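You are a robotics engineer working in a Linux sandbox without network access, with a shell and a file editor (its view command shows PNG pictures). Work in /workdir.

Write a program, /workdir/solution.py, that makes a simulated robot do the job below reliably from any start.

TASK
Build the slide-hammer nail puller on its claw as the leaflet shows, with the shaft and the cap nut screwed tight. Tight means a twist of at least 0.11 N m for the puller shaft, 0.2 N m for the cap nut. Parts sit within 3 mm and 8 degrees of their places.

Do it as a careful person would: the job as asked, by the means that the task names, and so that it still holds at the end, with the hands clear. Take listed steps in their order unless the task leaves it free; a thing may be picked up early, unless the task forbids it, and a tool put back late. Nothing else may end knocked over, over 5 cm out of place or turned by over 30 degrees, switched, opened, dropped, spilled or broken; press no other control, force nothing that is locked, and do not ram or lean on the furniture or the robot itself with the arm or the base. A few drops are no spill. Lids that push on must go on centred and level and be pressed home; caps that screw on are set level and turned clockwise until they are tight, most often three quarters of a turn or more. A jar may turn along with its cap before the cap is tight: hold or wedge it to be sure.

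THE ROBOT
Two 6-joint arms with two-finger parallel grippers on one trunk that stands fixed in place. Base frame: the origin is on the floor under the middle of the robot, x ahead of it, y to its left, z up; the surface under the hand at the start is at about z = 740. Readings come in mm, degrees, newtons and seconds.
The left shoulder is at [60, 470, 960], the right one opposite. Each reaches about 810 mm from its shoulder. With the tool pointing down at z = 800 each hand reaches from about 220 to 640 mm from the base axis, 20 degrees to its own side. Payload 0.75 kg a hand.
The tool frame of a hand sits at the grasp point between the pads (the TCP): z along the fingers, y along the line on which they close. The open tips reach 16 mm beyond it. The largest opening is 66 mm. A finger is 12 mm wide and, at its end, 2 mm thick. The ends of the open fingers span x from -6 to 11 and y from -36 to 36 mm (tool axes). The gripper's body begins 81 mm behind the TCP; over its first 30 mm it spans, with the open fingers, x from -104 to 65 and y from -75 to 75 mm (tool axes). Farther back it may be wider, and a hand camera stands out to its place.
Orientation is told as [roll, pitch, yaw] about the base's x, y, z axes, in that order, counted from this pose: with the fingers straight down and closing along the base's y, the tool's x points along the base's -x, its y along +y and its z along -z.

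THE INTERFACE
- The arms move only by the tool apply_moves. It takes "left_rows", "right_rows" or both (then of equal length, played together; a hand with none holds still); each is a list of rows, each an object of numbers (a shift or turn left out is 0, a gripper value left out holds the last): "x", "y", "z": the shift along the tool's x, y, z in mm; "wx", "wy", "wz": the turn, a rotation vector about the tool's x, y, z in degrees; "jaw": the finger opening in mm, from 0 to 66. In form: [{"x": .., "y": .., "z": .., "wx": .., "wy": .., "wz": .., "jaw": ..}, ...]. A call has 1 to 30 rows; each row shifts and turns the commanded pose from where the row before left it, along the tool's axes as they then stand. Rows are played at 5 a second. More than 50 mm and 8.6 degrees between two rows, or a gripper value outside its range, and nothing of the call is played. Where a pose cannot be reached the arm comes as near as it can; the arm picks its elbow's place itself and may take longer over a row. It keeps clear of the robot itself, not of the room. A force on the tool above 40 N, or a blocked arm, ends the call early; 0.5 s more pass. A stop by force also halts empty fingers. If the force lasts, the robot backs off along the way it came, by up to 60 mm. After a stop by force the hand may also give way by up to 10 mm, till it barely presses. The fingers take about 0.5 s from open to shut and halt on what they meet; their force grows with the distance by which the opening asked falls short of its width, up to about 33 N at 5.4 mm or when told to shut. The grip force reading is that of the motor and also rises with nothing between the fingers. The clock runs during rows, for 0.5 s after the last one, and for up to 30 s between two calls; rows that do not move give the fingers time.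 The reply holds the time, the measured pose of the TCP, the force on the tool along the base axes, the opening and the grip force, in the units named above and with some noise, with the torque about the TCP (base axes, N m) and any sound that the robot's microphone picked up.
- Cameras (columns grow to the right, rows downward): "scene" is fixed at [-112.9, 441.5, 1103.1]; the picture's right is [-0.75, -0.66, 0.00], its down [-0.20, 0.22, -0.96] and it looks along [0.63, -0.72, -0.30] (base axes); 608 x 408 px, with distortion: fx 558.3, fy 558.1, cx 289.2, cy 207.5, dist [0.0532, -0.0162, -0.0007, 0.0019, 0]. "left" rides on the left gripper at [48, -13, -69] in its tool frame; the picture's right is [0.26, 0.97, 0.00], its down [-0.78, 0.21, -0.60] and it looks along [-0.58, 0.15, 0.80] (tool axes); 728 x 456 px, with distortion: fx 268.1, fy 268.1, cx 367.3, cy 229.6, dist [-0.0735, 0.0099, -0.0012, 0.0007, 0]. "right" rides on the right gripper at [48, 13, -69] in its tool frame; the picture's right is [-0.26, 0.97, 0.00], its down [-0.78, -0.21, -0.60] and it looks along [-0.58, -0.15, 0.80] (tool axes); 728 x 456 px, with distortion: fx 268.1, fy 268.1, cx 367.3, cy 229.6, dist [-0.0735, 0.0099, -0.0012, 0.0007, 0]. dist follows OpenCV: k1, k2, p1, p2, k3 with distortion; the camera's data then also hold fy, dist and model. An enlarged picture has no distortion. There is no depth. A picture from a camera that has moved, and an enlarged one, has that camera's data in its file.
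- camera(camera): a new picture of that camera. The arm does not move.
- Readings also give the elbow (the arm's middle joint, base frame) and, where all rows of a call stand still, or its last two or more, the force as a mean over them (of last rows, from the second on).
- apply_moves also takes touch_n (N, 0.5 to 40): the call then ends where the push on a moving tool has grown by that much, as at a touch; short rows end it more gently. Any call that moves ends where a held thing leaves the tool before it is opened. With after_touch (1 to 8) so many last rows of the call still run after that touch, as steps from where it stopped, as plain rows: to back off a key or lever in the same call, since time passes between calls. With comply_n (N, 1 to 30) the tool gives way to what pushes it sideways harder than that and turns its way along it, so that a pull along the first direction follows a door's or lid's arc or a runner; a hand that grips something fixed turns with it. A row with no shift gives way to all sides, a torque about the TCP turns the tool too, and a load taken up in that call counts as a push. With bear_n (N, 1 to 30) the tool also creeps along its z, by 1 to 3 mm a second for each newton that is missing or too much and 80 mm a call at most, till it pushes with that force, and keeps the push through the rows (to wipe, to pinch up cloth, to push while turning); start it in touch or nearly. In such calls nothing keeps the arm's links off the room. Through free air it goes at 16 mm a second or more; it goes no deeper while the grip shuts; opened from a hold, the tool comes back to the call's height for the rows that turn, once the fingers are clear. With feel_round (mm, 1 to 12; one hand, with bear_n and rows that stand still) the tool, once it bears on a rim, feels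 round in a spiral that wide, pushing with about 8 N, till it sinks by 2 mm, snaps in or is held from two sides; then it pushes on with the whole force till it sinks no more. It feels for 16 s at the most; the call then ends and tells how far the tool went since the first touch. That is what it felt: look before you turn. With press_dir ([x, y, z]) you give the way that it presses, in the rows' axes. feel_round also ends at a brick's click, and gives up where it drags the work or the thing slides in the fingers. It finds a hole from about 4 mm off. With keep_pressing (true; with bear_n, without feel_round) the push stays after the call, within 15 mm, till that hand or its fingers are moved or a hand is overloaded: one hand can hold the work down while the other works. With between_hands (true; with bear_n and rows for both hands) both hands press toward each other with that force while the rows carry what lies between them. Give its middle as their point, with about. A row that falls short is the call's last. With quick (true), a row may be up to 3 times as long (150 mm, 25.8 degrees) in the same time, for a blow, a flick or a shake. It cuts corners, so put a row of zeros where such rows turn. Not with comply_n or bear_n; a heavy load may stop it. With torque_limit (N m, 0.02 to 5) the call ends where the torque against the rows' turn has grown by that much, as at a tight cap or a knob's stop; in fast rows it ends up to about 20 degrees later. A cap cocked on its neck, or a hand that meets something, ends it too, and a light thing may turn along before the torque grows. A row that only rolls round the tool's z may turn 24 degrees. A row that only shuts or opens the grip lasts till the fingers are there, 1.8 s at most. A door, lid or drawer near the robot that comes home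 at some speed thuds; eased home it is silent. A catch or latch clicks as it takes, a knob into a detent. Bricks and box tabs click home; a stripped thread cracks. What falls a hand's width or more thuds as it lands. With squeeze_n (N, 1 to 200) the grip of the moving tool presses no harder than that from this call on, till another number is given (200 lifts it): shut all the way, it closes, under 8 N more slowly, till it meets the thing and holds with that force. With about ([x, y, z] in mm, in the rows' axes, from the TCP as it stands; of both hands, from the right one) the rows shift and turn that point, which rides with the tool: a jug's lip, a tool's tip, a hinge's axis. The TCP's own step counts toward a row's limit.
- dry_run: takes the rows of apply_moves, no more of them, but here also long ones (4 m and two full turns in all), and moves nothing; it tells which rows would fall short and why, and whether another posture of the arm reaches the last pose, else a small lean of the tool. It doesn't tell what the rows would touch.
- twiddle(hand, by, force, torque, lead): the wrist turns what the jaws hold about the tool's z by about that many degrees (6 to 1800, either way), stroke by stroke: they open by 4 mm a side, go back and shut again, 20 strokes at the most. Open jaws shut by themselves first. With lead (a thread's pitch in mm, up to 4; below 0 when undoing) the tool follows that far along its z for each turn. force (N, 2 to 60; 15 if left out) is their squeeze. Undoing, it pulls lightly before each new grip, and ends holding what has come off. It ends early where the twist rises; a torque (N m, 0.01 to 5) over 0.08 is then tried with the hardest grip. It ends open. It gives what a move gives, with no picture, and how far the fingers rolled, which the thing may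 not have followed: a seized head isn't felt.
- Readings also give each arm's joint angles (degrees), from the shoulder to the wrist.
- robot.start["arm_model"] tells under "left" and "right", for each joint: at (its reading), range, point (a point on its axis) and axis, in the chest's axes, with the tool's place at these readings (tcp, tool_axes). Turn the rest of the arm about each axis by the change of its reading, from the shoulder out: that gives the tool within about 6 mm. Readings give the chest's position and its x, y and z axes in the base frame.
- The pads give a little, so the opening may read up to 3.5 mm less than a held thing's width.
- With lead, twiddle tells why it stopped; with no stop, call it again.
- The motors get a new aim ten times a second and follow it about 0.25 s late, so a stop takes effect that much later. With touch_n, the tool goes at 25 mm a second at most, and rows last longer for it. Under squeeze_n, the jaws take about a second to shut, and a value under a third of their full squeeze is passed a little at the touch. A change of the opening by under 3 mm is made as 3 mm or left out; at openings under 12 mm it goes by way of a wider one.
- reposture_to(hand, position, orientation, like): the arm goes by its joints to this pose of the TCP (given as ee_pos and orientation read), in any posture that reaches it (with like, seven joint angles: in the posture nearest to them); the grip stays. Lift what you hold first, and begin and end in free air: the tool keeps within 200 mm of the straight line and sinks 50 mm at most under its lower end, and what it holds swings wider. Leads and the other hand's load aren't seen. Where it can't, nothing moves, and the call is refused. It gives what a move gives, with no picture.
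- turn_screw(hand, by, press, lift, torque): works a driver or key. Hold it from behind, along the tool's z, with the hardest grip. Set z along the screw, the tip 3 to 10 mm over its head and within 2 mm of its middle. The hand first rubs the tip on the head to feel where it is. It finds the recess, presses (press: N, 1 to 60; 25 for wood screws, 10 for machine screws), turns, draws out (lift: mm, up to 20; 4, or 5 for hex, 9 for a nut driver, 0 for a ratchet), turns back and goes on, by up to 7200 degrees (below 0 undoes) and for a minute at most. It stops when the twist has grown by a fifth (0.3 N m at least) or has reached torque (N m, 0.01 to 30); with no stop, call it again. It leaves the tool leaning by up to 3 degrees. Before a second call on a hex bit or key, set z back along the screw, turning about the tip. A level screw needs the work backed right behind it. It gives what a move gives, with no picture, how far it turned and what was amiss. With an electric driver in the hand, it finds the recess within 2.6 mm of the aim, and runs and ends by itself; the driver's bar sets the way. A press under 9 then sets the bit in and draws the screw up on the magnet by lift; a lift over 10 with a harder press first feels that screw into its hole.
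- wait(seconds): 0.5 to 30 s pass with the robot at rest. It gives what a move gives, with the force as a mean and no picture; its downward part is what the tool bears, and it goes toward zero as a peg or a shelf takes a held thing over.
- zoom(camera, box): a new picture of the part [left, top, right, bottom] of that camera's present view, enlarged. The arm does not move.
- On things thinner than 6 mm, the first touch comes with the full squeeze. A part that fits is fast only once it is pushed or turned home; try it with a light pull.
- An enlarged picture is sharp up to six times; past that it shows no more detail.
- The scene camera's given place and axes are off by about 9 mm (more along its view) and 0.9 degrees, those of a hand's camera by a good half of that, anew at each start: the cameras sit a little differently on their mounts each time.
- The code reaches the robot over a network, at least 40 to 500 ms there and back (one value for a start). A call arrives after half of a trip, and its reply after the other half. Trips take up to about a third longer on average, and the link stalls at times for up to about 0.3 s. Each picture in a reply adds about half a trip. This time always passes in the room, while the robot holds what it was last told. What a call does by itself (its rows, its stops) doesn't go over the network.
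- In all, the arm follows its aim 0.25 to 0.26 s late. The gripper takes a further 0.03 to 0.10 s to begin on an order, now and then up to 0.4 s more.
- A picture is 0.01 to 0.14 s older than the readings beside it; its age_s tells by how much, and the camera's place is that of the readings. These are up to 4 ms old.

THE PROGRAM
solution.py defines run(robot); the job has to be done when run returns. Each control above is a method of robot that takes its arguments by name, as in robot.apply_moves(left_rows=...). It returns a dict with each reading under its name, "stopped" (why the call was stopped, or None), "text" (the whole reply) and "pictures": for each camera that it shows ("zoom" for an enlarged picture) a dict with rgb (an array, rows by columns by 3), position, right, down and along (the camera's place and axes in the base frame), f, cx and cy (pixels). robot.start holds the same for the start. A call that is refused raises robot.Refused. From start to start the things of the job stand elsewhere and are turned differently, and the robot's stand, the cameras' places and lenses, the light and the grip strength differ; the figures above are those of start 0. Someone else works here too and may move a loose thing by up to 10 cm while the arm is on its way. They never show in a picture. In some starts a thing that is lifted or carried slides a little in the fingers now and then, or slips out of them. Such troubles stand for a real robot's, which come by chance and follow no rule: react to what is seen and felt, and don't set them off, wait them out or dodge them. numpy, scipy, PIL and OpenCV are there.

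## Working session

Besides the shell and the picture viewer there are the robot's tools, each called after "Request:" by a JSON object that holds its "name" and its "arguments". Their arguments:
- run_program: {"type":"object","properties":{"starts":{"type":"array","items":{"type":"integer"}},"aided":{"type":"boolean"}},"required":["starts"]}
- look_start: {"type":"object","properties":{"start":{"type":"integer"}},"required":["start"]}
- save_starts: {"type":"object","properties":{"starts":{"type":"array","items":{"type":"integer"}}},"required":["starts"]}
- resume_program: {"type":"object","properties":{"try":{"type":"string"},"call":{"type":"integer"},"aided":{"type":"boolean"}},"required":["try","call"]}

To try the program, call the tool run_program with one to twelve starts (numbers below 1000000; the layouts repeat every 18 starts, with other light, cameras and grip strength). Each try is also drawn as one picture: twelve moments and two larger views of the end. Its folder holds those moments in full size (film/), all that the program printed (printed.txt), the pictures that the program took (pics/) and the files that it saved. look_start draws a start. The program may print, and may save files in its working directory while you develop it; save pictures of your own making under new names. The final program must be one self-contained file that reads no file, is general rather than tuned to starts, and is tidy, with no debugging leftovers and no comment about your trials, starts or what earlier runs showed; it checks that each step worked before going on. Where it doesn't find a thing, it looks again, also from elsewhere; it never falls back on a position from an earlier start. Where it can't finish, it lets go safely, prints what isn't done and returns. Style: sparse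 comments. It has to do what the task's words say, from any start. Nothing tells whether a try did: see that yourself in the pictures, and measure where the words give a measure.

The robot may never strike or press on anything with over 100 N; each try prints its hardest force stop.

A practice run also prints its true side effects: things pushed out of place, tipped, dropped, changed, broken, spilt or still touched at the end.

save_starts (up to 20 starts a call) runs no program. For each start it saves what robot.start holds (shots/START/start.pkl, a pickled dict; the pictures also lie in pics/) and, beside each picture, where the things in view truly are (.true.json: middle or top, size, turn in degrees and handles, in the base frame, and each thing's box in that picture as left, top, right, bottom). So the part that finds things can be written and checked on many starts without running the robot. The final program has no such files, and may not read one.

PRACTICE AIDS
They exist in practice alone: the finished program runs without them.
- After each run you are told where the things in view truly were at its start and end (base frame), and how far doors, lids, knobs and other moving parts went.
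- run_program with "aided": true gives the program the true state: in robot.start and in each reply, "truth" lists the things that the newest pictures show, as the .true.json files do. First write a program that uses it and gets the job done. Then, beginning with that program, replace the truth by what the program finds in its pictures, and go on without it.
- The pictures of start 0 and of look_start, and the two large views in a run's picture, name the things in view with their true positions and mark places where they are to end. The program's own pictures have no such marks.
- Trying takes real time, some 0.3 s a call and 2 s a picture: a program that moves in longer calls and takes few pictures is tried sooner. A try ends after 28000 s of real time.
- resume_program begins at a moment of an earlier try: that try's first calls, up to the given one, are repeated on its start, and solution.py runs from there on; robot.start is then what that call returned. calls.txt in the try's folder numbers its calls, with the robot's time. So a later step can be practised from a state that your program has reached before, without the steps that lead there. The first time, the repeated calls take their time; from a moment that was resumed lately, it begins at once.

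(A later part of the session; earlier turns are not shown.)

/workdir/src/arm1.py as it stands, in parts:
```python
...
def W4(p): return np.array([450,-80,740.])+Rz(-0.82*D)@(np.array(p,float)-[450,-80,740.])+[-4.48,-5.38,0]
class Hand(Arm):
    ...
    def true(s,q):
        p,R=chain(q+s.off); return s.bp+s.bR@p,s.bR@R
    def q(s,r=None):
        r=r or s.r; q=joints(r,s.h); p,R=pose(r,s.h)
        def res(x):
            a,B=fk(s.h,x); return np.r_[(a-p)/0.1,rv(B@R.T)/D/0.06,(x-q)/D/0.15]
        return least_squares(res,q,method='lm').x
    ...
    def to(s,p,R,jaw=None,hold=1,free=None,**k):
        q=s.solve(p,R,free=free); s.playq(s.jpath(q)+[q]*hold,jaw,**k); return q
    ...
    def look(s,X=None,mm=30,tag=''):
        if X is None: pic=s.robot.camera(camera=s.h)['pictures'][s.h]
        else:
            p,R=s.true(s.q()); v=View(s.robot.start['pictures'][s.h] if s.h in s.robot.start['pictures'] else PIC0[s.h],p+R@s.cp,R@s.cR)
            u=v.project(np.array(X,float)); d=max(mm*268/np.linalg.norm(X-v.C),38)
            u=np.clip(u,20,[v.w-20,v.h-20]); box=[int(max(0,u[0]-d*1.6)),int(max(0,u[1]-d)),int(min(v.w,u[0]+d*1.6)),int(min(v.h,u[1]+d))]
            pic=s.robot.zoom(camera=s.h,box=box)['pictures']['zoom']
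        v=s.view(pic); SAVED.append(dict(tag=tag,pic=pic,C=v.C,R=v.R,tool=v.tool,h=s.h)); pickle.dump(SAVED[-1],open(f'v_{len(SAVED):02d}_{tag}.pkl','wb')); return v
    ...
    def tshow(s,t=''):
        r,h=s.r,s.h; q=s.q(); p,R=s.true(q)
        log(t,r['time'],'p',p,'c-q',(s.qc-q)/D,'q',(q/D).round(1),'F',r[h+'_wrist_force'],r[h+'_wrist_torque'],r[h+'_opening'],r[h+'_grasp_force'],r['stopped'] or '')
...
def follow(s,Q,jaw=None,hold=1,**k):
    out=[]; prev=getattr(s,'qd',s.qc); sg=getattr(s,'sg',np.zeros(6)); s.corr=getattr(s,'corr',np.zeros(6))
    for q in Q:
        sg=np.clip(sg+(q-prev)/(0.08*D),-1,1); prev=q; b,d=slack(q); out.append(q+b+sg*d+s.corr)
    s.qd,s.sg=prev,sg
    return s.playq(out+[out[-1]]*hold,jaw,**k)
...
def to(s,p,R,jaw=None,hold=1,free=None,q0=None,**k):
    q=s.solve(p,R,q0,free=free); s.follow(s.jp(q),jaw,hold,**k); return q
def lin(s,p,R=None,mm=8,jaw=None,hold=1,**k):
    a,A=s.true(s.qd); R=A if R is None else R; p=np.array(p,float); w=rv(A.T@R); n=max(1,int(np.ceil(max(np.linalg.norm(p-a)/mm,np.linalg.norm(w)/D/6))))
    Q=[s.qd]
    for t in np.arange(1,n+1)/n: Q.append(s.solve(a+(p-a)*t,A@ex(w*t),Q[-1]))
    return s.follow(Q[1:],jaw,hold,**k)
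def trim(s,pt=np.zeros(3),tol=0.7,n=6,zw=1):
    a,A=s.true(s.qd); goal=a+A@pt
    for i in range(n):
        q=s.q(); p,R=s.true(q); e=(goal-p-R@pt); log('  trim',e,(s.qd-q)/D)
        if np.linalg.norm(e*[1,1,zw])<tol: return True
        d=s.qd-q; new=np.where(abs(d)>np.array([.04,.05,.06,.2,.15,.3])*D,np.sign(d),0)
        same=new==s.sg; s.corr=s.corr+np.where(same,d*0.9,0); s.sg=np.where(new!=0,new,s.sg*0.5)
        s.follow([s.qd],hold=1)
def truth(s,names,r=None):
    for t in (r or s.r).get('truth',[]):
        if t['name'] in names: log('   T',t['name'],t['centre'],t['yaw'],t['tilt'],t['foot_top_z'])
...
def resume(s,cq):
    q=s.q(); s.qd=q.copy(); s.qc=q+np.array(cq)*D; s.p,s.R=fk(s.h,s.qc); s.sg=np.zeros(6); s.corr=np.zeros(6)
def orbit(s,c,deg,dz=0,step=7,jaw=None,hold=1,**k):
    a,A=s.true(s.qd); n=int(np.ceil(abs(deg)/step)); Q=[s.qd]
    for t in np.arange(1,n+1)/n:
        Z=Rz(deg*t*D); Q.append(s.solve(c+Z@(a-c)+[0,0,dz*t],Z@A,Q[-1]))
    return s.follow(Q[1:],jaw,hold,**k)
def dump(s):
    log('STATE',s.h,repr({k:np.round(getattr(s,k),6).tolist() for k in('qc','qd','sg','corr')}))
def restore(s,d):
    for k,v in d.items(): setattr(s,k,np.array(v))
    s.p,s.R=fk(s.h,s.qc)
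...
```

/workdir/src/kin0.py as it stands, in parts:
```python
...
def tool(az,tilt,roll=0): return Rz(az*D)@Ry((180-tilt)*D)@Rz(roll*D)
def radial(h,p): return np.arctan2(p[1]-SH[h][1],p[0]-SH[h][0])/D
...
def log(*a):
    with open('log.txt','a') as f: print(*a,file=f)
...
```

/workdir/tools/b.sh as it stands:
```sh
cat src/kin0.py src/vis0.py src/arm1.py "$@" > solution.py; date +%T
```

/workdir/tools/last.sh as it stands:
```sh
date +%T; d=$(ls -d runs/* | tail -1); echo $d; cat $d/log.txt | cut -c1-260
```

```bash
cd /workdir; sh tools/last.sh
```

```text
05:57:35
runs/008_start4
down4 43.4 p [ 442.72 -106.69  869.82] c-q [-0.01  0.2  -0.51 -0.25 -0.68  0.38] q [ 46.8  30.7 122.8   5.8 -51.1  -5.6] F [-2.5, -2.0, 1.7] [-0.1, 0.08, -0.02] 10.3 32.1 
   T puller shaft [450.0, -100.0, 900.0] 39.0 1 [785.0, 1016.0]
down8 45.1 p [ 443.36 -106.1   866.24] c-q [-0.01  0.13 -0.33 -0.26 -0.67  0.39] q [ 46.7  31.5 122.6   5.7 -51.8  -5.5] F [-1.6, -2.7, 1.1] [-0.07, 0.08, -0.01] 10.3 32.3 
   T puller shaft [450.0, -100.0, 896.0] 39.0 0 [781.0, 1012.0]
down12 46.7 p [ 443.38 -106.59  862.07] c-q [ 0.02  0.14 -0.4  -0.23 -0.61  0.43] q [ 46.7  32.2 122.5   5.6 -52.4  -5.4] F [-3.2, -2.0, 1.1] [-0.09, 0.06, -0.02] 10.3 32.1 
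   T puller shaft [450.0, -100.0, 893.0] 39.0 0 [777.0, 1008.0]
down16 48.4 p [ 444.08 -105.68  860.38] c-q [-0.05  0.24 -0.25 -0.38 -0.47  0.46] q [ 46.8  32.8 122.2   5.7 -53.2  -5.4] F [-3.6, -3.5, 3.3] [-0.13, 0.1, -0.01] 10.3 32.2 
   T puller shaft [451.0, -100.0, 891.0] 39.0 0 [775.0, 1006.0]
down20 50.1 p [ 445.51 -104.77  860.17] c-q [-0.    0.46 -0.06 -0.31 -0.27  0.42] q [ 46.7  33.3 121.9   5.5 -53.9  -5.2] F [-2.6, -2.2, 3.3] [-0.18, 0.1, 0.0] 8.7 31.6 
   T puller shaft [450.0, -100.0, 891.0] 36.0 0 [775.0, 1006.0]
down24 51.8 p [ 446.11 -104.35  860.18] c-q [ 0.03  0.87 -0.08 -0.19 -0.17  0.42] q [ 46.6  33.6 121.8   5.4 -54.6  -5.1] F [-4.1, -3.6, 6.9] [-0.2, 0.13, -0.02] 8.7 32.1 
   T puller shaft [451.0, -100.0, 891.0] 36.0 0 [775.0, 1006.0]
ccw 54.0 p [ 446.12 -102.93  859.79] c-q [-0.44  0.6   0.09 -0.94  0.07  0.21] q [ 35.8  34.8 118.9 -32.5 -55.8  11.4] F [-3.5, -1.4, 5.8] [0.03, 0.0, -0.08] 8.4 32.3 
   T puller shaft [450.0, -100.0, 891.0] 42.0 0 [775.0, 1006.0]
   T puller claw [450.0, -81.0, 765.0] -90.0 0 [748.0, 782.0]
cw 55.6 p [ 446.68 -103.17  859.68] c-q [ 0.11 -0.19  0.86 -0.03 -0.4  -0.17] q [ 46.7  33.7 121.4   5.6 -54.2  -5.2] F [2.2, 2.9, 0.7] [0.1, 0.01, 0.03] 8.4 31.7 
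   T puller shaft [450.0, -100.0, 891.0] 22.0 0 [775.0, 1006.0]
cw 57.3 p [ 447.14 -104.14  859.4 ] c-q [0.28 0.49 0.22 0.06 0.19 0.11] q [ 57.   36.1 115.9  43.  -57.7 -21.8] F [-2.7, -4.3, 6.6] [-0.01, 0.12, 0.08] 8.4 31.8 
   T puller shaft [450.0, -100.0, 890.0] 2.0 0 [775.0, 1006.0]
cw 59.0 p [ 447.63 -105.08  859.36] c-q [0.5  0.53 0.29 0.01 0.04 0.4 ] q [ 63.4  41.1 103.2  74.1 -65.7 -37.4] F [-2.3, -3.7, 5.0] [-0.03, -0.04, 0.04] 8.4 31.9 
   T puller shaft [451.0, -100.0, 890.0] -19.0 0 [775.0, 1006.0]
cw 60.6 p [ 447.26 -105.54  859.06] c-q [0.54 0.27 0.37 0.38 0.45 0.4 ] q [ 65.8  49.1  84.8  95.3 -79.8 -49.2] F [-2.9, -5.4, 5.9] [-0.05, -0.03, 0.08] 8.4 32.2 
   T puller shaft [451.0, -100.0, 890.0] -39.0 0 [775.0, 1006.0]
   T puller shaft [451.0, -100.0, 890.0] -39.0 0 [775.0, 1006.0]
   T puller claw [450.0, -81.0, 765.0] -90.0 0 [748.0, 782.0]
STATE right {'qc': [1.157816, 0.862322, 1.486109, 1.670011, -1.384509, -0.851086], 'qd': [1.155547, 0.862166, 1.493963, 1.669138, -1.371157, -0.845763], 'sg': [1.0, 1.0, -1.0, 1.0, -1.0, -1.0], 'corr': [0.0, -0.003491, -0.001222, -0.005236, -0.007243, 0.001658
STATE left {'qc': [-0.903546, 0.01943, 2.02854, 0.067739, 0.577305, -0.088009], 'qd': [-0.905815, 0.026932, 2.021907, 0.068612, 0.577305, -0.092373], 'sg': [1.0, -1.0, 1.0, -1.0, 1.0, 1.0], 'corr': [0.0, 0.0, 0.0, 0.0, 0.0, 0.0]}
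```

```bash
cd /workdir
cat > src/e5.py <<'E'
def run(robot):
    L,Rr=Hand(robot,'left'),Hand(robot,'right')
    N=('puller shaft','puller claw')
    Rr.restore({'qc': [1.157816, 0.862322, 1.486109, 1.670011, -1.384509, -0.851086], 'qd': [1.155547, 0.862166, 1.493963, 1.669138, -1.371157, -0.845763], 'sg': [1.0, 1.0, -1.0, 1.0, -1.0, -1.0], 'corr': [0.0, -0.003491, -0.001222, -0.005236, -0.007243, 0.001658]})
    Rr.corr*=0; stud=W4([450.3,-99.9,782]); gp=np.array([2.5,0,7])
    Rr.follow([Rr.qd],jaw=35,hold=3); Rr.tshow('open'); Rr.truth(N)
    R=tool(-20,75); Rr.lin(np.r_[stud[:2],865]-R@gp,R)
    for k in range(15):
        Rr.orbit(stud,130,step=8,hold=0); Rr.follow([Rr.qd],jaw=0,hold=3); Rr.tshow('shut'); Rr.truth(N[:1])
        Rr.orbit(stud,-130,step=8); Rr.tshow('cw'); Rr.truth(N)
        Rr.follow([Rr.qd],jaw=35,hold=1)
    robot.zoom(camera='scene',box=[230,240,320,300])
    Rr.truth(N); Rr.dump()
E
sh tools/b.sh src/e5.py; tail -1 runs/008_start4/calls.txt
```

```text
05:58:21
34 61.0 s zoom
```

Request:
{"name": "resume_program", "arguments": {"try": "008_start4", "call": 34, "aided": true}}

```text
start 4: the program ran to its end; ended at 247 s after 63 calls; force stops 0; side effects: none; picture: runs/009_start4/film.png
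truly, at the start (base frame, mm): anvil ring middle [489.0, 46.0, 744.0], turned 76.0 degrees; rubber buffer middle [563.0, -147.0, 745.0], turned 163.0 degrees; sliding weight middle [559.0, -205.0, 769.0], turned 71.0 degrees; stop collar middle [548.0, 100.0, 746.0], turned 29.0 degrees; brass ferrule middle [379.0, -116.0, 744.0], turned 30.0 degrees; leather grip middle [458.0, 139.0, 749.0], turned -86.0 degrees; white spacer middle [335.0, -58.0, 744.0], turned -102.0 degrees; leather grip middle [455.0, -195.0, 749.0], turned 35.0 degrees; brass ferrule middle [397.0, 30.0, 744.0], turned 172.0 degrees; puller shaft middle [286.0, -111.0, 760.0], turned 180.0 degrees; cap nut middle [423.0, -280.0, 750.0], turned -166.0 degrees; tote end middle [410.0, -427.0, 827.0], turned -90.0 degrees; puller claw middle [450.0, -81.0, 765.0], turned -90.0 degrees; tote end middle [410.0, -469.0, 827.0], turned -90.0 degrees; wax middle [315.0, 225.0, 749.0], turned -78.0 degrees; cross divider middle [410.0, -511.0, 770.0], turned -90.0 degrees
truly, at the end (base frame, mm): anvil ring middle [489.0, 46.0, 744.0], turned 76.0 degrees; rubber buffer middle [563.0, -147.0, 745.0], turned 163.0 degrees; sliding weight middle [559.0, -205.0, 769.0], turned 71.0 degrees; stop collar middle [548.0, 100.0, 746.0], turned 29.0 degrees; brass ferrule middle [379.0, -116.0, 744.0], turned 30.0 degrees; leather grip middle [458.0, 139.0, 749.0], turned -86.0 degrees; white spacer middle [335.0, -58.0, 744.0], turned -102.0 degrees; leather grip middle [455.0, -195.0, 749.0], turned 35.0 degrees; brass ferrule middle [397.0, 30.0, 744.0], turned 172.0 degrees; puller shaft middle [450.0, -100.0, 886.0], turned 49.0 degrees; cap nut middle [423.0, -280.0, 750.0], turned -166.0 degrees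; puller claw middle [450.0, -81.0, 765.0], turned -91.0 degrees; wax middle [315.0, 225.0, 749.0], turned -78.0 degrees; pins middle [405.0, 225.0, 749.0], turned -95.0 degrees; brads middle [495.0, 220.0, 749.0], turned -81.0 degrees; nail puller leaflet middle [727.0, -47.0, 873.0], turned -95.0 degrees
```

```bash
cd /workdir; sh tools/last.sh | sed -e 's/c-q.*F/F/' -e 's/T puller//' | tr -s ' ' | awk '/^ /{printf "%s",$0;next}{printf "\n%s",$0}' | sed 's/\.0\b//g'
```

```text
06:03:12
runs/009_start4
open 62.8 p [ 446.59 -105.17 852.7 ] F [-0.1, -1.9, 1.8] [-0.03, -0.05, -0.01] 35.3 0  shaft [450, -100, 890] -39 0 [775, 1006] claw [450, -81, 765] -91 0 [748, 782]
shut 70.7 p [ 447.34 -109.43 869.62] F [-0.2, -0.9, 1] [-0.13, 0.08, 0.03] 11 32.1  shaft [450, -100, 890] -39 0 [775, 1006]
cw 75.2 p [ 440.39 -103.87 868.86] F [-2.2, -4.8, 1.7] [0.04, -0.05, 0.13] 11 32.2  shaft [451, -101, 890] -167 0 [774, 1006] claw [450, -81, 765] -90 0 [748, 782]
shut 82.8 p [ 446.75 -109.74 869.89] F [-4.1, -1, 3] [0.03, -0.06, -0.06] 11 32.3  shaft [450, -100, 890] -167 0 [774, 1005]
cw 87.3 p [ 440.81 -103.81 868.95] F [-2.1, -3.9, 1.5] [0.06, -0.07, 0.09] 11 31.7  shaft [451, -101, 889] 62 0 [774, 1005] claw [450, -81, 765] -90 0 [748, 782]
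shut 94.9 p [ 447.34 -110.38 869.8 ] F [-4.6, -2.1, 1.5] [0.11, -0.1, -0.02] 11 31.6  shaft [450, -100, 889] 62 0 [774, 1005]
cw 99.4 p [ 440.19 -102.89 869.06] F [-1.6, -3, 1.2] [0.14, -0.08, 0.11] 11 32.1  shaft [451, -100, 889] -64 0 [773, 1005] claw [450, -81, 765] -90 0 [748, 782]
shut 107.1 p [ 446.85 -109.54 870.01] F [-3.9, -1.2, 2.9] [-0.06, 0.02, 0.05] 11 32  shaft [450, -100, 889] -64 0 [773, 1004]
cw 111.7 p [ 441.12 -103.92 868.74] F [-2.6, -3.9, 1.6] [0.18, -0.04, 0.12] 11 32.1  shaft [451, -101, 889] 166 0 [773, 1004] claw [450, -81, 765] -90 0 [748, 782]
shut 119.3 p [ 447.23 -109.75 869.9 ] F [-4.7, -0.9, 1.5] [-0.02, 0, -0.07] 11 32  shaft [450, -100, 889] 166 0 [773, 1004]
cw 123.8 p [ 441.01 -103.84 868.94] F [-2, -4.6, 1.8] [0.1, -0.07, 0.09] 11 31.8  shaft [451, -101, 888] 37 0 [773, 1004] claw [450, -81, 765] -90 0 [748, 782]
shut 131.4 p [ 447.31 -110.08 869.49] F [-5.6, -1.9, 1.5] [0.04, -0.11, -0.1] 11 32  shaft [450, -101, 888] 38 0 [773, 1004]
cw 135.9 p [ 440.72 -103.81 868.55] F [-0.8, -4.5, 1.9] [0.19, -0.1, 0.1] 11 31.9  shaft [451, -101, 888] -92 0 [772, 1003] claw [450, -81, 765] -90 0 [748, 782]
shut 143.6 p [ 447.21 -110.48 869.49] F [-5.6, -0.2, 1.5] [0.07, -0.1, -0.05] 11 32.3  shaft [450, -100, 888] -92 0 [772, 1003]
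cw 148.1 p [ 440.34 -103.21 868.25] F [-1.1, -3.5, 1.6] [0.11, -0.05, 0.11] 11 31.5  shaft [451, -101, 887] 141 0 [772, 1003] claw [450, -81, 765] -90 0 [748, 782]
shut 155.8 p [ 447.33 -110.39 869.79] F [-2.5, -1.5, 2.1] [-0.09, -0.02, 0.01] 11 32  shaft [450, -100, 887] 141 0 [772, 1003]
cw 160.3 p [ 440.32 -103.64 868.93] F [-2.4, -3.7, 1.1] [0.05, -0.09, 0.1] 11 31.4  shaft [451, -101, 887] 13 0 [771, 1002] claw [450, -81, 765] -90 0 [748, 782]
shut 167.9 p [ 447.72 -110.58 869.9 ] F [-5.7, -2.3, 1.8] [0.04, -0.06, -0.08] 11 32.2  shaft [451, -100, 887] 13 0 [771, 1002]
cw 172.4 p [ 440.52 -103.34 868.94] F [-2, -5.1, 2.3] [0.04, -0.05, 0.11] 11 31.7  shaft [451, -101, 886] -116 0 [771, 1002] claw [450, -81, 765] -90 0 [748, 782]
shut 180 p [ 447.41 -111.28 869.49] F [-4, -1.4, 1.1] [0.11, -0.16, 0] 11 32.1  shaft [450, -101, 886] -116 0 [771, 1002]
cw 184.6 p [ 440.34 -103.02 868.45] F [-1.8, -3.6, 1] [0.12, -0.04, 0.1] 11 32  shaft [451, -100, 886] 112 0 [770, 1002] claw [450, -81, 765] -90 0 [748, 782]
shut 192.2 p [ 447.52 -110.89 869.58] F [-4.7, -1.6, 1.8] [0.08, -0.09, -0.06] 11 32  shaft [450, -100, 886] 112 0 [770, 1001]
cw 196.8 p [ 439.65 -102.93 867.94] F [-2.7, -3.1, 1.7] [0.12, 0.01, 0.14] 11 32.4  shaft [451, -100, 886] 52 0 [770, 1001] claw [450, -81, 765] -91 0 [748, 782]
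shut 204.4 p [ 447.82 -111. 869.58] F [-2.2, -0.3, 1.2] [0.16, 0.03, 0.01] 11 31.9  shaft [450, -100, 886] 52 0 [770, 1001]
cw 208.9 p [ 439.75 -103.01 867.85] F [-2.2, -4.2, 0.7] [0.18, -0.05, 0.1] 11 32  shaft [451, -100, 886] 50 0 [770, 1001] claw [450, -81, 765] -91 0 [748, 782]
shut 216.5 p [ 447.51 -111.42 869.75] F [-2.1, -0.2, 2.2] [-0.04, -0.04, -0.02] 11 31.6  shaft [450, -100, 886] 50 0 [770, 1001]
cw 221 p [ 439.92 -103.21 868.04] F [-1.6, -2.1, 1.8] [0.2, -0.07, 0.15] 11 31.8  shaft [451, -100, 886] 50 0 [770, 1001] claw [450, -81, 765] -91 0 [748, 782]
shut 228.6 p [ 447.82 -111.21 868.46] F [-1.5, -0.9, 1.2] [0.17, 0.02, 0.03] 11 31.9  shaft [450, -100, 886] 50 0 [770, 1001]
cw 233.1 p [ 439.41 -103.33 867.23] F [-1.7, -3.3, 0.9] [0.22, -0.05, 0.18] 11 32  shaft [450, -101, 886] 49 0 [770, 1001] claw [450, -81, 765] -91 0 [748, 782]
shut 240.7 p [ 447.61 -111.02 869.67] F [-1.5, -0.3, 1.8] [-0.13, 0.07, 0.03] 11 31.8  shaft [450, -100, 886] 49 0 [770, 1001]
cw 245.2 p [ 439.93 -103.1 868.25] F [-2.6, -3.5, 1.5] [0.19, -0.06, 0.15] 11 31.2  shaft [451, -100, 886] 49 0 [770, 1001] claw [450, -81, 765] -91 0 [748, 782] shaft [450, -100, 886] 49 0 [770, 1001] claw [450, -81, 765] -91 0 [748, 782]
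STATE right {'qc': [1.164388, 0.819891, 1.499179, 1.689714, -1.386756, -0.885003], 'qd': [1.162119, 0.816111, 1.505812, 1.683606, -1.380647, -0.878022], 'sg': [1, 1, -1, 1, -1, -1], 'corr': [0, -0, -0, -0, -0, 0]}
```

```bash
cd /workdir
cat > src/e6.py <<'E'
def run(robot):
    L,Rr=Hand(robot,'left'),Hand(robot,'right')
    N=('puller shaft','puller claw')
    Rr.restore({'qc': [1.164388, 0.819891, 1.499179, 1.689714, -1.386756, -0.885003], 'qd': [1.162119, 0.816111, 1.505812, 1.683606, -1.380647, -0.878022], 'sg': [1, 1, -1, 1, -1, -1], 'corr': [0.]*6})
    stud=W4([450.3,-99.9,782]); gp=np.array([2.5,0,7])
    def sync():
        if Rr.r['stopped']:
            log(Rr.r['text'][:200].split('time')[0]); Rr.resume([0,-.4,0,0,0,0])
    def test(z,th,az0,sweep,lims):
        for lim in lims:
            R=tool(az0,th); Rr.follow([Rr.qd],jaw=40); Rr.lin(np.r_[stud[:2],z]-R@gp,R); Rr.trim(tol=1.5,n=3)
            Rr.follow([Rr.qd],jaw=0,hold=3); Rr.tshow('shut'); Rr.truth(N[:1])
            Rr.orbit(stud,-sweep,step=3,torque_limit=lim); Rr.tshow(f'cw {lim}'); Rr.truth(N); sync()
    test(865,75,65,42,(.3,.2,.15,.11,.08))
    Rr.follow([Rr.qd],jaw=40); R=tool(45,75); Rr.lin(np.r_[stud[:2],880]-R@gp,R); Rr.follow([Rr.qd],jaw=0,hold=3)
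    p,R=Rr.true(Rr.qd)
    for k in range(1,8):
        Rr.lin(p-[0,0,5*k],mm=2.5,hold=2); Rr.tshow('push')
    Rr.lin(p)
    test(785,52,49,36,(.11,.2,.3,.45))
    robot.zoom(camera='scene',box=[230,240,320,300])
    Rr.follow([Rr.qd],jaw=40);Rr.truth(N); Rr.dump()
E
sh tools/b.sh src/e6.py; tail -1 runs/009_start4/calls.txt; cat > tools/last.sh <<'E'
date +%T; d=$(ls -d runs/* | tail -1); echo $d; grep -v '^  trim' $d/log.txt | sed -e 's/c-q.*F/F/' -e 's/T puller//' | tr -s ' ' | awk '/^ /{printf "%s",$0;next}{printf "\n%s",$0}' | sed 's/\.0\b//g'
E
```

```text
06:03:43
97 247.0 s zoom
```

Request:
{"name": "resume_program", "arguments": {"try": "009_start4", "call": 97, "aided": true}}

```text
start 4: the program ran to its end; ended at 371 s after 53 calls; force stops 0; side effects: none; picture: runs/010_start4/film.png
truly, at the start (base frame, mm): anvil ring middle [489.0, 46.0, 744.0], turned 76.0 degrees; rubber buffer middle [563.0, -147.0, 745.0], turned 163.0 degrees; sliding weight middle [559.0, -205.0, 769.0], turned 71.0 degrees; stop collar middle [548.0, 100.0, 746.0], turned 29.0 degrees; brass ferrule middle [379.0, -116.0, 744.0], turned 30.0 degrees; leather grip middle [458.0, 139.0, 749.0], turned -86.0 degrees; white spacer middle [335.0, -58.0, 744.0], turned -102.0 degrees; leather grip middle [455.0, -195.0, 749.0], turned 35.0 degrees; brass ferrule middle [397.0, 30.0, 744.0], turned 172.0 degrees; puller shaft middle [286.0, -111.0, 760.0], turned 180.0 degrees; cap nut middle [423.0, -280.0, 750.0], turned -166.0 degrees; tote end middle [410.0, -427.0, 827.0], turned -90.0 degrees; puller claw middle [450.0, -81.0, 765.0], turned -90.0 degrees; tote end middle [410.0, -469.0, 827.0], turned -90.0 degrees; wax middle [315.0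, 225.0, 749.0], turned -78.0 degrees; cross divider middle [410.0, -511.0, 770.0], turned -90.0 degrees
truly, at the end (base frame, mm): anvil ring middle [489.0, 46.0, 744.0], turned 76.0 degrees; rubber buffer middle [563.0, -147.0, 745.0], turned 163.0 degrees; sliding weight middle [559.0, -205.0, 769.0], turned 71.0 degrees; stop collar middle [548.0, 100.0, 746.0], turned 29.0 degrees; brass ferrule middle [379.0, -116.0, 744.0], turned 30.0 degrees; leather grip middle [458.0, 139.0, 749.0], turned -86.0 degrees; white spacer middle [335.0, -58.0, 744.0], turned -102.0 degrees; leather grip middle [455.0, -195.0, 749.0], turned 35.0 degrees; brass ferrule middle [397.0, 30.0, 744.0], turned 172.0 degrees; puller shaft middle [450.0, -100.0, 886.0], turned 40.0 degrees; cap nut middle [423.0, -280.0, 750.0], turned -166.0 degrees; puller claw middle [450.0, -81.0, 765.0], turned -90.0 degrees; wax middle [315.0, 225.0, 749.0], turned -78.0 degrees; pins middle [405.0, 225.0, 749.0], turned -95.0 degrees; brads middle [495.0, 220.0, 749.0], turned -81.0 degrees; nail puller leaflet middle [727.0, -47.0, 873.0], turned -95.0 degrees
```

```bash
cd /workdir; sh tools/last.sh
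```

```text
06:10:45
runs/010_start4

shut 255.9 p [ 442.82 -109.87 869.37] F [-0.5, -0.2, -0.6] [0.05, 0.06, 0] 11 31.8  shaft [450, -100, 886] 49 0 [770, 1001]
cw 0.3 259.8 p [ 441.02 -106.97 869.3 ] F [-4.9, -4.8, 2.8] [-0.05, 0.09, 0.05] 11 31.7  shaft [451, -100, 886] 49 1 [770, 1001] claw [450, -81, 765] -91 1 [748, 782]
shut 265.8 p [ 443.57 -110.06 869.69] F [-4.1, -2.1, 2.4] [0.03, -0.02, 0.04] 11 31.6  shaft [451, -100, 886] 50 0 [770, 1001]
cw 0.2 272.9 p [ 440.91 -106.75 869.4 ] F [-4.6, -4.8, 2.3] [0.08, 0.18, 0.1] 11 31.9  shaft [451, -100, 886] 49 1 [770, 1001] claw [450, -81, 765] -91 1 [748, 782]
shut 278.8 p [ 443.43 -109.68 869.06] F [-2.1, -0.7, 1.8] [-0.04, 0.13, 0.02] 11 31.7  shaft [451, -100, 886] 49 0 [770, 1001]
cw 0.15 283.5 p [ 441.16 -106.22 869.02] F [-3.7, -5.6, 3.2] [0.09, 0.18, 0.08] 11 32.2  shaft [451, -99, 886] 49 1 [770, 1001] claw [450, -81, 765] -91 1 [748, 782]
shut 289.5 p [ 443. -109.05 869.11] F [-3.3, -2.2, 1.4] [0.06, -0.05, 0.02] 11 31.6  shaft [450, -99, 886] 50 0 [770, 1001]
cw 0.11 296.2 p [ 440.71 -106.46 869.11] F [-4.3, -4.9, 2.2] [0.11, 0.15, 0.08] 11 32.1  shaft [451, -99, 886] 49 1 [770, 1001] claw [450, -80, 765] -91 1 [748, 782]
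shut 302.4 p [ 443.34 -110.07 869.47] F [-3.4, -1.2, 2.2] [-0.08, 0, -0.05] 11 31.9  shaft [451, -100, 886] 50 0 [770, 1001]
STOP stopped in row 5 (right hand): the torque grew by the amount asked; the commanded pose is now the measured one
cw 0.08 305 p [ 441.96 -108.31 869.55] F [-1.7, 0.6, -0.8] [-0.06, -0.04, -0.06] 11 32 stopped in row 5 (right hand): the torque grew by the amount asked; the commanded pose is now the measured one shaft [450, -99, 886] 50 0 [770, 1001] claw [450, -80, 765] -91 0 [748, 782]

push 311.3 p [ 440.49 -108.73 879.92] F [-2.7, -2.3, 6.1] [-0.07, 0.07, 0.04] 11 31.9 
push 313.1 p [ 441.96 -108.03 880.1 ] F [-7.5, -6.2, 8.2] [-0.01, 0.14, -0.06] 11 32.5 
push 315 p [ 442.79 -107.6 879.61] F [-11.1, -9.8, 12] [-0.02, 0.12, -0.01] 11 31.9 
push 316.8 p [ 443.71 -106.48 878.22] F [-11.9, -11, 15.5] [0.11, 0.21, -0.05] 11 31.8 
push 318.7 p [ 444.3 -105.75 876.52] F [-10.5, -9.4, 16.4] [-0.03, 0.17, -0.02] 11 32.1 
push 320.6 p [ 445.81 -103.22 872.46] F [-3.5, -2.8, 14.9] [-0.13, 0.19, 0.05] 8.7 31.8 
push 322.4 p [ 446.81 -102.49 872.35] F [-4.4, -3.9, 16.7] [-0.08, 0.17, 0] 8.7 31.8 
shut 332.6 p [ 442.61 -107.15 790.93] F [-0.3, 0.3, -0.2] [0.02, -0.06, 0.05] 19.4 32.7  shaft [451, -100, 886] 50 0 [770, 1001]
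cw 0.11 336.9 p [ 441.8 -105.38 790.59] F [0.1, -1.5, 1] [0.07, 0, 0.18] 16.7 32.1  shaft [449, -100, 886] 44 0 [770, 1001] claw [450, -81, 765] -90 0 [748, 782]
shut 345 p [ 441.3 -107.73 790.84] F [2, 2.9, 1] [0.06, -0.05, 0.02] 19 31.4  shaft [450, -100, 886] 44 0 [770, 1001]
cw 0.2 349.3 p [ 441.44 -105.76 790.79] F [0.6, 0.4, 0.2] [0.12, 0, -0.11] 17.1 32.3  shaft [449, -101, 886] 39 0 [770, 1001] claw [450, -81, 765] -90 0 [748, 782]
shut 355.1 p [ 441.93 -107.04 791.33] F [-0.8, -0.2, -0.1] [-0.05, 0, -0.02] 18.6 31.9  shaft [450, -100, 886] 39 0 [770, 1001]
cw 0.3 359 p [ 442.07 -105.66 791.02] F [1.2, -0.3, 0.3] [0.1, 0.05, -0.01] 16.7 31.9  shaft [449, -101, 886] 40 0 [770, 1001] claw [450, -81, 765] -90 0 [748, 782]
shut 364.8 p [ 442.41 -107.48 791.15] F [-1.4, -0.8, 0.3] [0.01, -0.04, -0.01] 18.6 32.2  shaft [450, -100, 886] 40 0 [770, 1001]
cw 0.45 368.7 p [ 441.96 -105.55 790.99] F [1.2, 0.4, 0.5] [0.12, 0, -0.05] 16.7 32.3  shaft [449, -100, 886] 40 0 [770, 1001] claw [450, -81, 765] -90 0 [748, 782] shaft [450, -100, 886] 40 0 [770, 1001] claw [450, -81, 765] -90 0 [748, 782]
STATE right {'qc': [0.987544, 0.670883, 1.863844, 1.322444, -0.629589, -0.829979], 'qd': [0.985275, 0.668007, 1.870732, 1.303625, -0.62348, -0.806499], 'sg': [1, 1, -1, 1, -1, -1], 'corr': [0, -0.002712, -0.000256, 0.012711, 0, -0.016499]}
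```

```bash
cd /workdir
cat >> src/arm1.py <<'E'
def gpoint(th,u,f=-2):
    s,c=np.sin(th*D),np.cos(th*D); return np.array([8.7-f*c-u*s,0,16+f*s-u*c])
def put(s,P,gp,th,az=None,**k):
    P=np.array(P,float); R=tool(radial(s.h,P) if az is None else az,th); return P-R@gp,R
Hand.put=put
E
cat > src/e7.py <<'E'
def run(robot):
    L,Rr=Hand(robot,'left'),Hand(robot,'right')
    N=('puller shaft','puller claw')
    Rr.restore({'qc': [1.164388, 0.819891, 1.499179, 1.689714, -1.386756, -0.885003], 'qd': [1.162119, 0.816111, 1.505812, 1.683606, -1.380647, -0.878022], 'sg': [1, 1, -1, 1, -1, -1], 'corr': [0.]*6})
    stud=W4([450.3,-99.9,782]); gp=np.array([3.5,0,9])
    Rr.follow([Rr.qd],jaw=40); Rr.lin(*Rr.put(np.r_[stud[:2],850],gp,55,79),mm=25); Rr.lin(*Rr.put(np.r_[stud[:2],783],gp,55,79),mm=20); Rr.trim(tol=1.5,n=2)
    Rr.follow([Rr.qd],jaw=0,hold=3); Rr.tshow('shut'); Rr.truth(N[:1])
    for k in range(10):
        Rr.orbit(stud,-7.5,step=4); Rr.tshow('cw'); Rr.truth(N[:1])
    Rr.follow([Rr.qd],jaw=40); Rr.truth(N); Rr.corr*=0
    p,R=Rr.true(Rr.qd); Rr.lin(p-R[:,2]*70,mm=30); Rr.to(*Rr.put([400,-150,1040],gp,30)); Rr.to(*Rr.put(np.r_[stud[:2],1020],gp,0)); Rr.lin(*Rr.put(np.r_[stud[:2],992],gp,0));Rr.trim(tol=1.5,n=2)
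    for jaw in(30,0):
        Rr.follow([Rr.qd],jaw=jaw,hold=3); T=[]
        for k in range(6):
            Rr.orbit(stud,-8,step=4); T.append(Rr.r['right_wrist_torque'][2])
        log('torque',jaw,T); Rr.tshow(); Rr.truth(N[:1])
        Rr.follow([Rr.qd],jaw=30); Rr.orbit(stud,48)
    Rr.corr*=0; Rr.lin(*Rr.put(np.r_[stud[:2],1022],gp,0)); Rr.to(*Rr.put([380,-170,1040],gp,48))
    for nm,c,h,dia,zr in(('anvil ring',[489,46],9,30,975),('rubber buffer',[563,-147],10,26,803)):
        c=W4([*c,740]); th=48; gp=gpoint(th,-1); N=(nm,'puller claw')
        Rr.to(*Rr.put(c+[-80,-60,300],gp,th),jaw=dia+16); Rr.to(*Rr.put(c+[0,0,100],gp,th)) if nm[0]=='a' else Rr.to(*Rr.put(c+[0,0,300],gp,th,20))
        az=None if nm[0]=='a' else 15
        Rr.lin(*Rr.put(c+[0,0,15],gp,th,az),mm=25); Rr.trim(tol=1.2,n=3); Rr.lin(*Rr.put(c,gp,th,az),mm=5); Rr.trim(tol=1,n=2); Rr.tshow('at')
        Rr.look(None,0,'pick'); Rr.follow([Rr.qd],jaw=0,hold=3); Rr.tshow('shut'); Rr.truth(N[:1]); Rr.corr*=0
        Rr.lin(*Rr.put(c+[0,0,290],gp,th,az),mm=30); top=np.r_[stud[:2],1001]
        Rr.to(*Rr.put(top+[0,0,25],gp,th)); Rr.lin(*Rr.put(top+[0,0,5],gp,th),mm=6); Rr.trim(); Rr.tshow('over')
        Rr.look(top,25,'over'); Rr.follow([Rr.qd]); Rr.truth(N)
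        for z in (995,975,930,910,890,850,820,803):
            if z>=zr: Rr.lin(*Rr.put(np.r_[stud[:2],z],gp,th),mm=8); Rr.tshow(f'z{z}'); Rr.truth(N)
        Rr.follow([Rr.qd],jaw=dia+14,hold=2); log(Rr.r['text'].split('chest axes')[1][50:],[k for k in Rr.r if 'sound' in k]); Rr.corr*=0
        p,R=Rr.true(Rr.qd); Rr.lin(p-R[:,2]*70,mm=30); Rr.truth(N); p,R=Rr.true(Rr.qd); Rr.lin([*p[:2],1040],mm=40)
    robot.zoom(camera='scene',box=[200,200,340,300])
    Rr.follow([Rr.qd],jaw=40);Rr.truth(('anvil ring','rubber buffer')); Rr.dump()
E
sh tools/b.sh src/e7.py
```

```text
06:12:06
```

Request:
{"name": "resume_program", "arguments": {"try": "009_start4", "call": 97, "aided": true}}

```text
start 4: the program ran to its end; ended at 414 s after 102 calls; force stops 0; side effects: none; picture: runs/011_start4/film.png
truly, at the start (base frame, mm): anvil ring middle [489.0, 46.0, 744.0], turned 76.0 degrees; rubber buffer middle [563.0, -147.0, 745.0], turned 163.0 degrees; sliding weight middle [559.0, -205.0, 769.0], turned 71.0 degrees; stop collar middle [548.0, 100.0, 746.0], turned 29.0 degrees; brass ferrule middle [379.0, -116.0, 744.0], turned 30.0 degrees; leather grip middle [458.0, 139.0, 749.0], turned -86.0 degrees; white spacer middle [335.0, -58.0, 744.0], turned -102.0 degrees; leather grip middle [455.0, -195.0, 749.0], turned 35.0 degrees; brass ferrule middle [397.0, 30.0, 744.0], turned 172.0 degrees; puller shaft middle [286.0, -111.0, 760.0], turned 180.0 degrees; cap nut middle [423.0, -280.0, 750.0], turned -166.0 degrees; tote end middle [410.0, -427.0, 827.0], turned -90.0 degrees; puller claw middle [450.0, -81.0, 765.0], turned -90.0 degrees; tote end middle [410.0, -469.0, 827.0], turned -90.0 degrees; wax middle [315.0, 225.0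, 749.0], turned -78.0 degrees; cross divider middle [410.0, -511.0, 770.0], turned -90.0 degrees
truly, at the end (base frame, mm): anvil ring middle [482.0, -22.0, 744.0], turned 85.0 degrees; rubber buffer middle [450.0, -99.0, 912.0], turned 180.0 degrees; sliding weight middle [561.0, -213.0, 769.0], turned 71.0 degrees; stop collar middle [548.0, 100.0, 746.0], turned 29.0 degrees; brass ferrule middle [379.0, -116.0, 744.0], turned 30.0 degrees; leather grip middle [458.0, 139.0, 749.0], turned -86.0 degrees; white spacer middle [335.0, -58.0, 744.0], turned -102.0 degrees; leather grip middle [455.0, -195.0, 749.0], turned 35.0 degrees; brass ferrule middle [397.0, 30.0, 744.0], turned 172.0 degrees; puller shaft middle [450.0, -100.0, 886.0], turned 39.0 degrees; cap nut middle [423.0, -280.0, 750.0], turned -166.0 degrees; wax middle [315.0, 225.0, 749.0], turned -78.0 degrees; pins middle [405.0, 225.0, 749.0], turned -95.0 degrees; brads middle [495.0, 220.0, 749.0], turned -81.0 degrees; blue card box right front ear middle [324.0, 319.0, 741.0], turned to -0.0 degrees (shut 90.0, open 0.0); blue card box right side middle [419.0, 319.0, 741.0], turned to 0.0 degrees (shut 90.0, open 0.0)
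truly, parts that move: blue card box right side turns from 90 (shut) to 0 (open) degrees: 0 at the start, 0 to 0 on the way, 0 at the end; blue card box right front ear turns from 90 (shut) to 0 (open) degrees: -0 at the start, -0 to -0 on the way, -0 at the end
```

```bash
cd /workdir; sh tools/last.sh
```

```text
06:15:54
runs/011_start4

shut 259.4 p [ 444.25 -110.71 790.87] F [0.8, 0.6, 0.2] [0.13, -0.03, -0.01] 16.7 31.5  shaft [451, -100, 886] 50 0 [770, 1001]
cw 260.8 p [ 443.26 -109.41 790.46] F [1.9, 0.3, -0.1] [0.04, 0.09, 0.26] 16.7 31.4  shaft [450, -99, 886] 43 0 [770, 1001]
cw 262.3 p [ 442.31 -108.6 790.57] F [1.9, -1.5, 0.4] [0.1, 0.12, 0.42] 16.7 31.8  shaft [450, -99, 886] 38 0 [770, 1001]
cw 263.8 p [ 441.79 -107.68 790.43] F [3.1, 2, -0.6] [0.07, 0.05, 0.43] 17.9 32.1  shaft [449, -99, 886] 38 0 [770, 1001]
cw 265.2 p [ 441.64 -106.62 790.46] F [1.8, 3, 0.1] [0.03, 0.03, 0.3] 18.6 32.3  shaft [450, -99, 886] 38 0 [770, 1001]
cw 266.7 p [ 441.4 -106.06 790.43] F [3.7, 2.6, -0.9] [0.02, 0.07, 0.25] 19 32  shaft [449, -99, 886] 38 0 [770, 1001]
cw 268.2 p [ 440.63 -106.09 790.45] F [-2.3, -1, 1.5] [0, 0.08, 0.16] 19.4 31.7  shaft [449, -99, 886] 38 0 [770, 1001]
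cw 269.6 p [ 440.9 -105.39 790.26] F [-2, -1, 0.8] [0.05, 0.14, 0.12] 18.6 32.1  shaft [449, -99, 886] 38 0 [770, 1001]
cw 271.1 p [ 442.23 -105.59 790.49] F [-1.2, -1.2, 1.4] [0.15, 0.11, -0.14] 17.5 31.3  shaft [449, -100, 886] 40 0 [770, 1001]
cw 272.7 p [ 442.76 -105.62 790.23] F [-1, -1.8, 2.4] [0.03, 0.11, 0.06] 16.7 31.9  shaft [449, -100, 886] 40 0 [770, 1001]
cw 274.1 p [ 441.84 -104.77 790.24] F [-1.3, -3.4, 1.8] [0.12, 0.11, 0.37] 16.7 31.5  shaft [449, -100, 886] 38 0 [770, 1001] shaft [450, -100, 886] 38 0 [770, 1001] claw [450, -81, 765] -91 0 [748, 782]
torque 30 [0.06, 0.06, 0.03, 0.03, 0.03, 0.04] 299.4 p [ 447.46 -105.19 1001.42] F [6.1, 4.5, 0.1] [0.06, -0.04, 0.04] 29.6 0.1  shaft [450, -100, 886] 38 0 [770, 1001]
torque 0 [0.1, 0.06, 0.14, 0.1, 0.1, 0.11] 313.7 p [ 446.07 -105.26 1000. ] F [0.8, 0.2, -4.7] [-0.02, -0.02, 0.11] 7.2 32.7  shaft [449, -100, 886] 38 0 [770, 1001]
at 336.6 p [486.75 37.18 760.41] F [0.3, 1.8, 3.5] [-0.05, 0.07, 0.13] 46.4 0.5 
shut 339 p [483.03 39.08 760.16] F [0.7, -0.2, 2.8] [0.12, -0.06, -0.02] 28.5 31.8  T anvil ring [483, 51, 745] 74 1 [740, 750]
over 353.7 p [ 443.17 -107.29 1025.52] F [1.8, 1.8, -0.3] [0.05, -0.09, 0] 28.5 32  T anvil ring [452, -97, 1012] 68 1 [1007, 1017] claw [450, -81, 765] -91 0 [748, 782]
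z995 356.9 p [ 443.15 -105.32 1019.63] F [-0.3, 0.4, 2.5] [-0.1, 0.06, -0.02] 28.5 31.4  T anvil ring [452, -95, 1006] 68 2 [1001, 1011] claw [450, -81, 765] -91 0 [748, 782]
z975 358.6 p [ 448.31 -104.36 1014.41] F [-0.5, -1.5, 11.3] [-0.1, 0.05, -0.05] 28.1 30.4  T anvil ring [457, -94, 1003] 61 22 [991, 1014] claw [450, -81, 765] -91 1 [748, 782]
0]]
heard: thud [] T anvil ring [482, -22, 744] 85 180 [740, 749] claw [450, -81, 765] -91 0 [748, 782]
at 378.2 p [ 553.54 -154.41 758.9 ] F [-0.1, 3.1, 4] [0.07, -0.05, -0.02] 41.4 0.8 
shut 380.6 p [ 553.52 -155.42 758.78] F [-1.7, 0.7, 3.4] [0.08, 0.03, 0.02] 19.8 31.7  T rubber buffer [563, -148, 747] 161 9 [740, 755]
over 391.4 p [ 442.88 -108.32 1023.66] F [0.6, 0, -2.4] [0.07, -0.06, 0.04] 24.3 32.7  T rubber buffer [451, -100, 1007] -179 5 [1001, 1014] claw [450, -81, 765] -91 0 [748, 782]
z995 394.7 p [ 444.38 -107.54 1015.43] F [-0.3, 0.7, 1.3] [0.01, -0.04, -0.01] 24.3 31.7  T rubber buffer [452, -99, 999] -179 5 [992, 1005] claw [450, -81, 765] -91 0 [748, 782]
z975 396.4 p [ 444.85 -107.63 995.89] F [-1.2, 0.9, 1.9] [-0.06, 0.05, -0.01] 24.3 32.7  T rubber buffer [452, -99, 979] -179 5 [972, 985] claw [450, -81, 765] -91 0 [748, 782]
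z930 398.6 p [ 445.59 -107.64 952.1 ] F [-0.3, 0.9, 2.7] [-0.07, 0.05, 0.01] 24.3 32.4  T rubber buffer [452, -98, 935] -179 5 [929, 942] claw [450, -81, 765] -91 0 [748, 782]
z910 400.5 p [ 449.08 -108.94 937.15] F [-3.1, -2.5, 8] [-0.15, 0.15, -0.01] 24.3 31.9  T rubber buffer [454, -98, 920] -179 5 [914, 927] claw [450, -81, 765] -91 1 [748, 782]
z890 402.2 p [ 454.9 -109.11 929.87] F [-8.7, -7.4, 15.2] [-0.14, 0.13, -0.01] 23.9 31.9  T rubber buffer [454, -99, 914] 177 22 [902, 925] claw [451, -81, 765] -91 1 [748, 782]
z850 403.3 p [ 454.88 -108.21 929.6 ] F [-8.7, -7, 16.3] [-0.16, 0.1, -0.01] 23.9 31.9  T rubber buffer [454, -99, 913] 177 21 [902, 925] claw [451, -81, 765] -90 1 [748, 782]
z820 404.5 p [ 456.13 -106.38 925.36] F [-8.2, -5.2, 16.9] [-0.14, 0.06, -0.03] 23.9 31.8  T rubber buffer [454, -99, 913] 177 21 [902, 924] claw [451, -81, 765] -90 1 [748, 782]
z803 406.2 p [453.6 -99.04 910.5 ] F [-4.3, -2.9, 17.3] [-0.15, 0.11, 0] 20.5 31.9  T rubber buffer [452, -99, 912] 179 16 [902, 922] claw [450, -81, 765] -90 1 [748, 782]
0]] [] T rubber buffer [450, -99, 912] 180 13 [903, 921] claw [450, -80, 765] -90 0 [748, 782] T anvil ring [482, -22, 744] 85 180 [740, 749] T rubber buffer [450, -99, 912] 180 13 [903, 921]
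STATE right {'qc': [0.788198, -0.062034, 1.922901, -3.183163, -0.474327, 3.126875], 'qd': [0.785929, -0.054321, 1.929533, -3.189272, -0.468218, 3.133856], 'sg': [1, -1, -1, 1, -1, -1], 'corr': [0, -0, -0, 0, 0, -0]}
```

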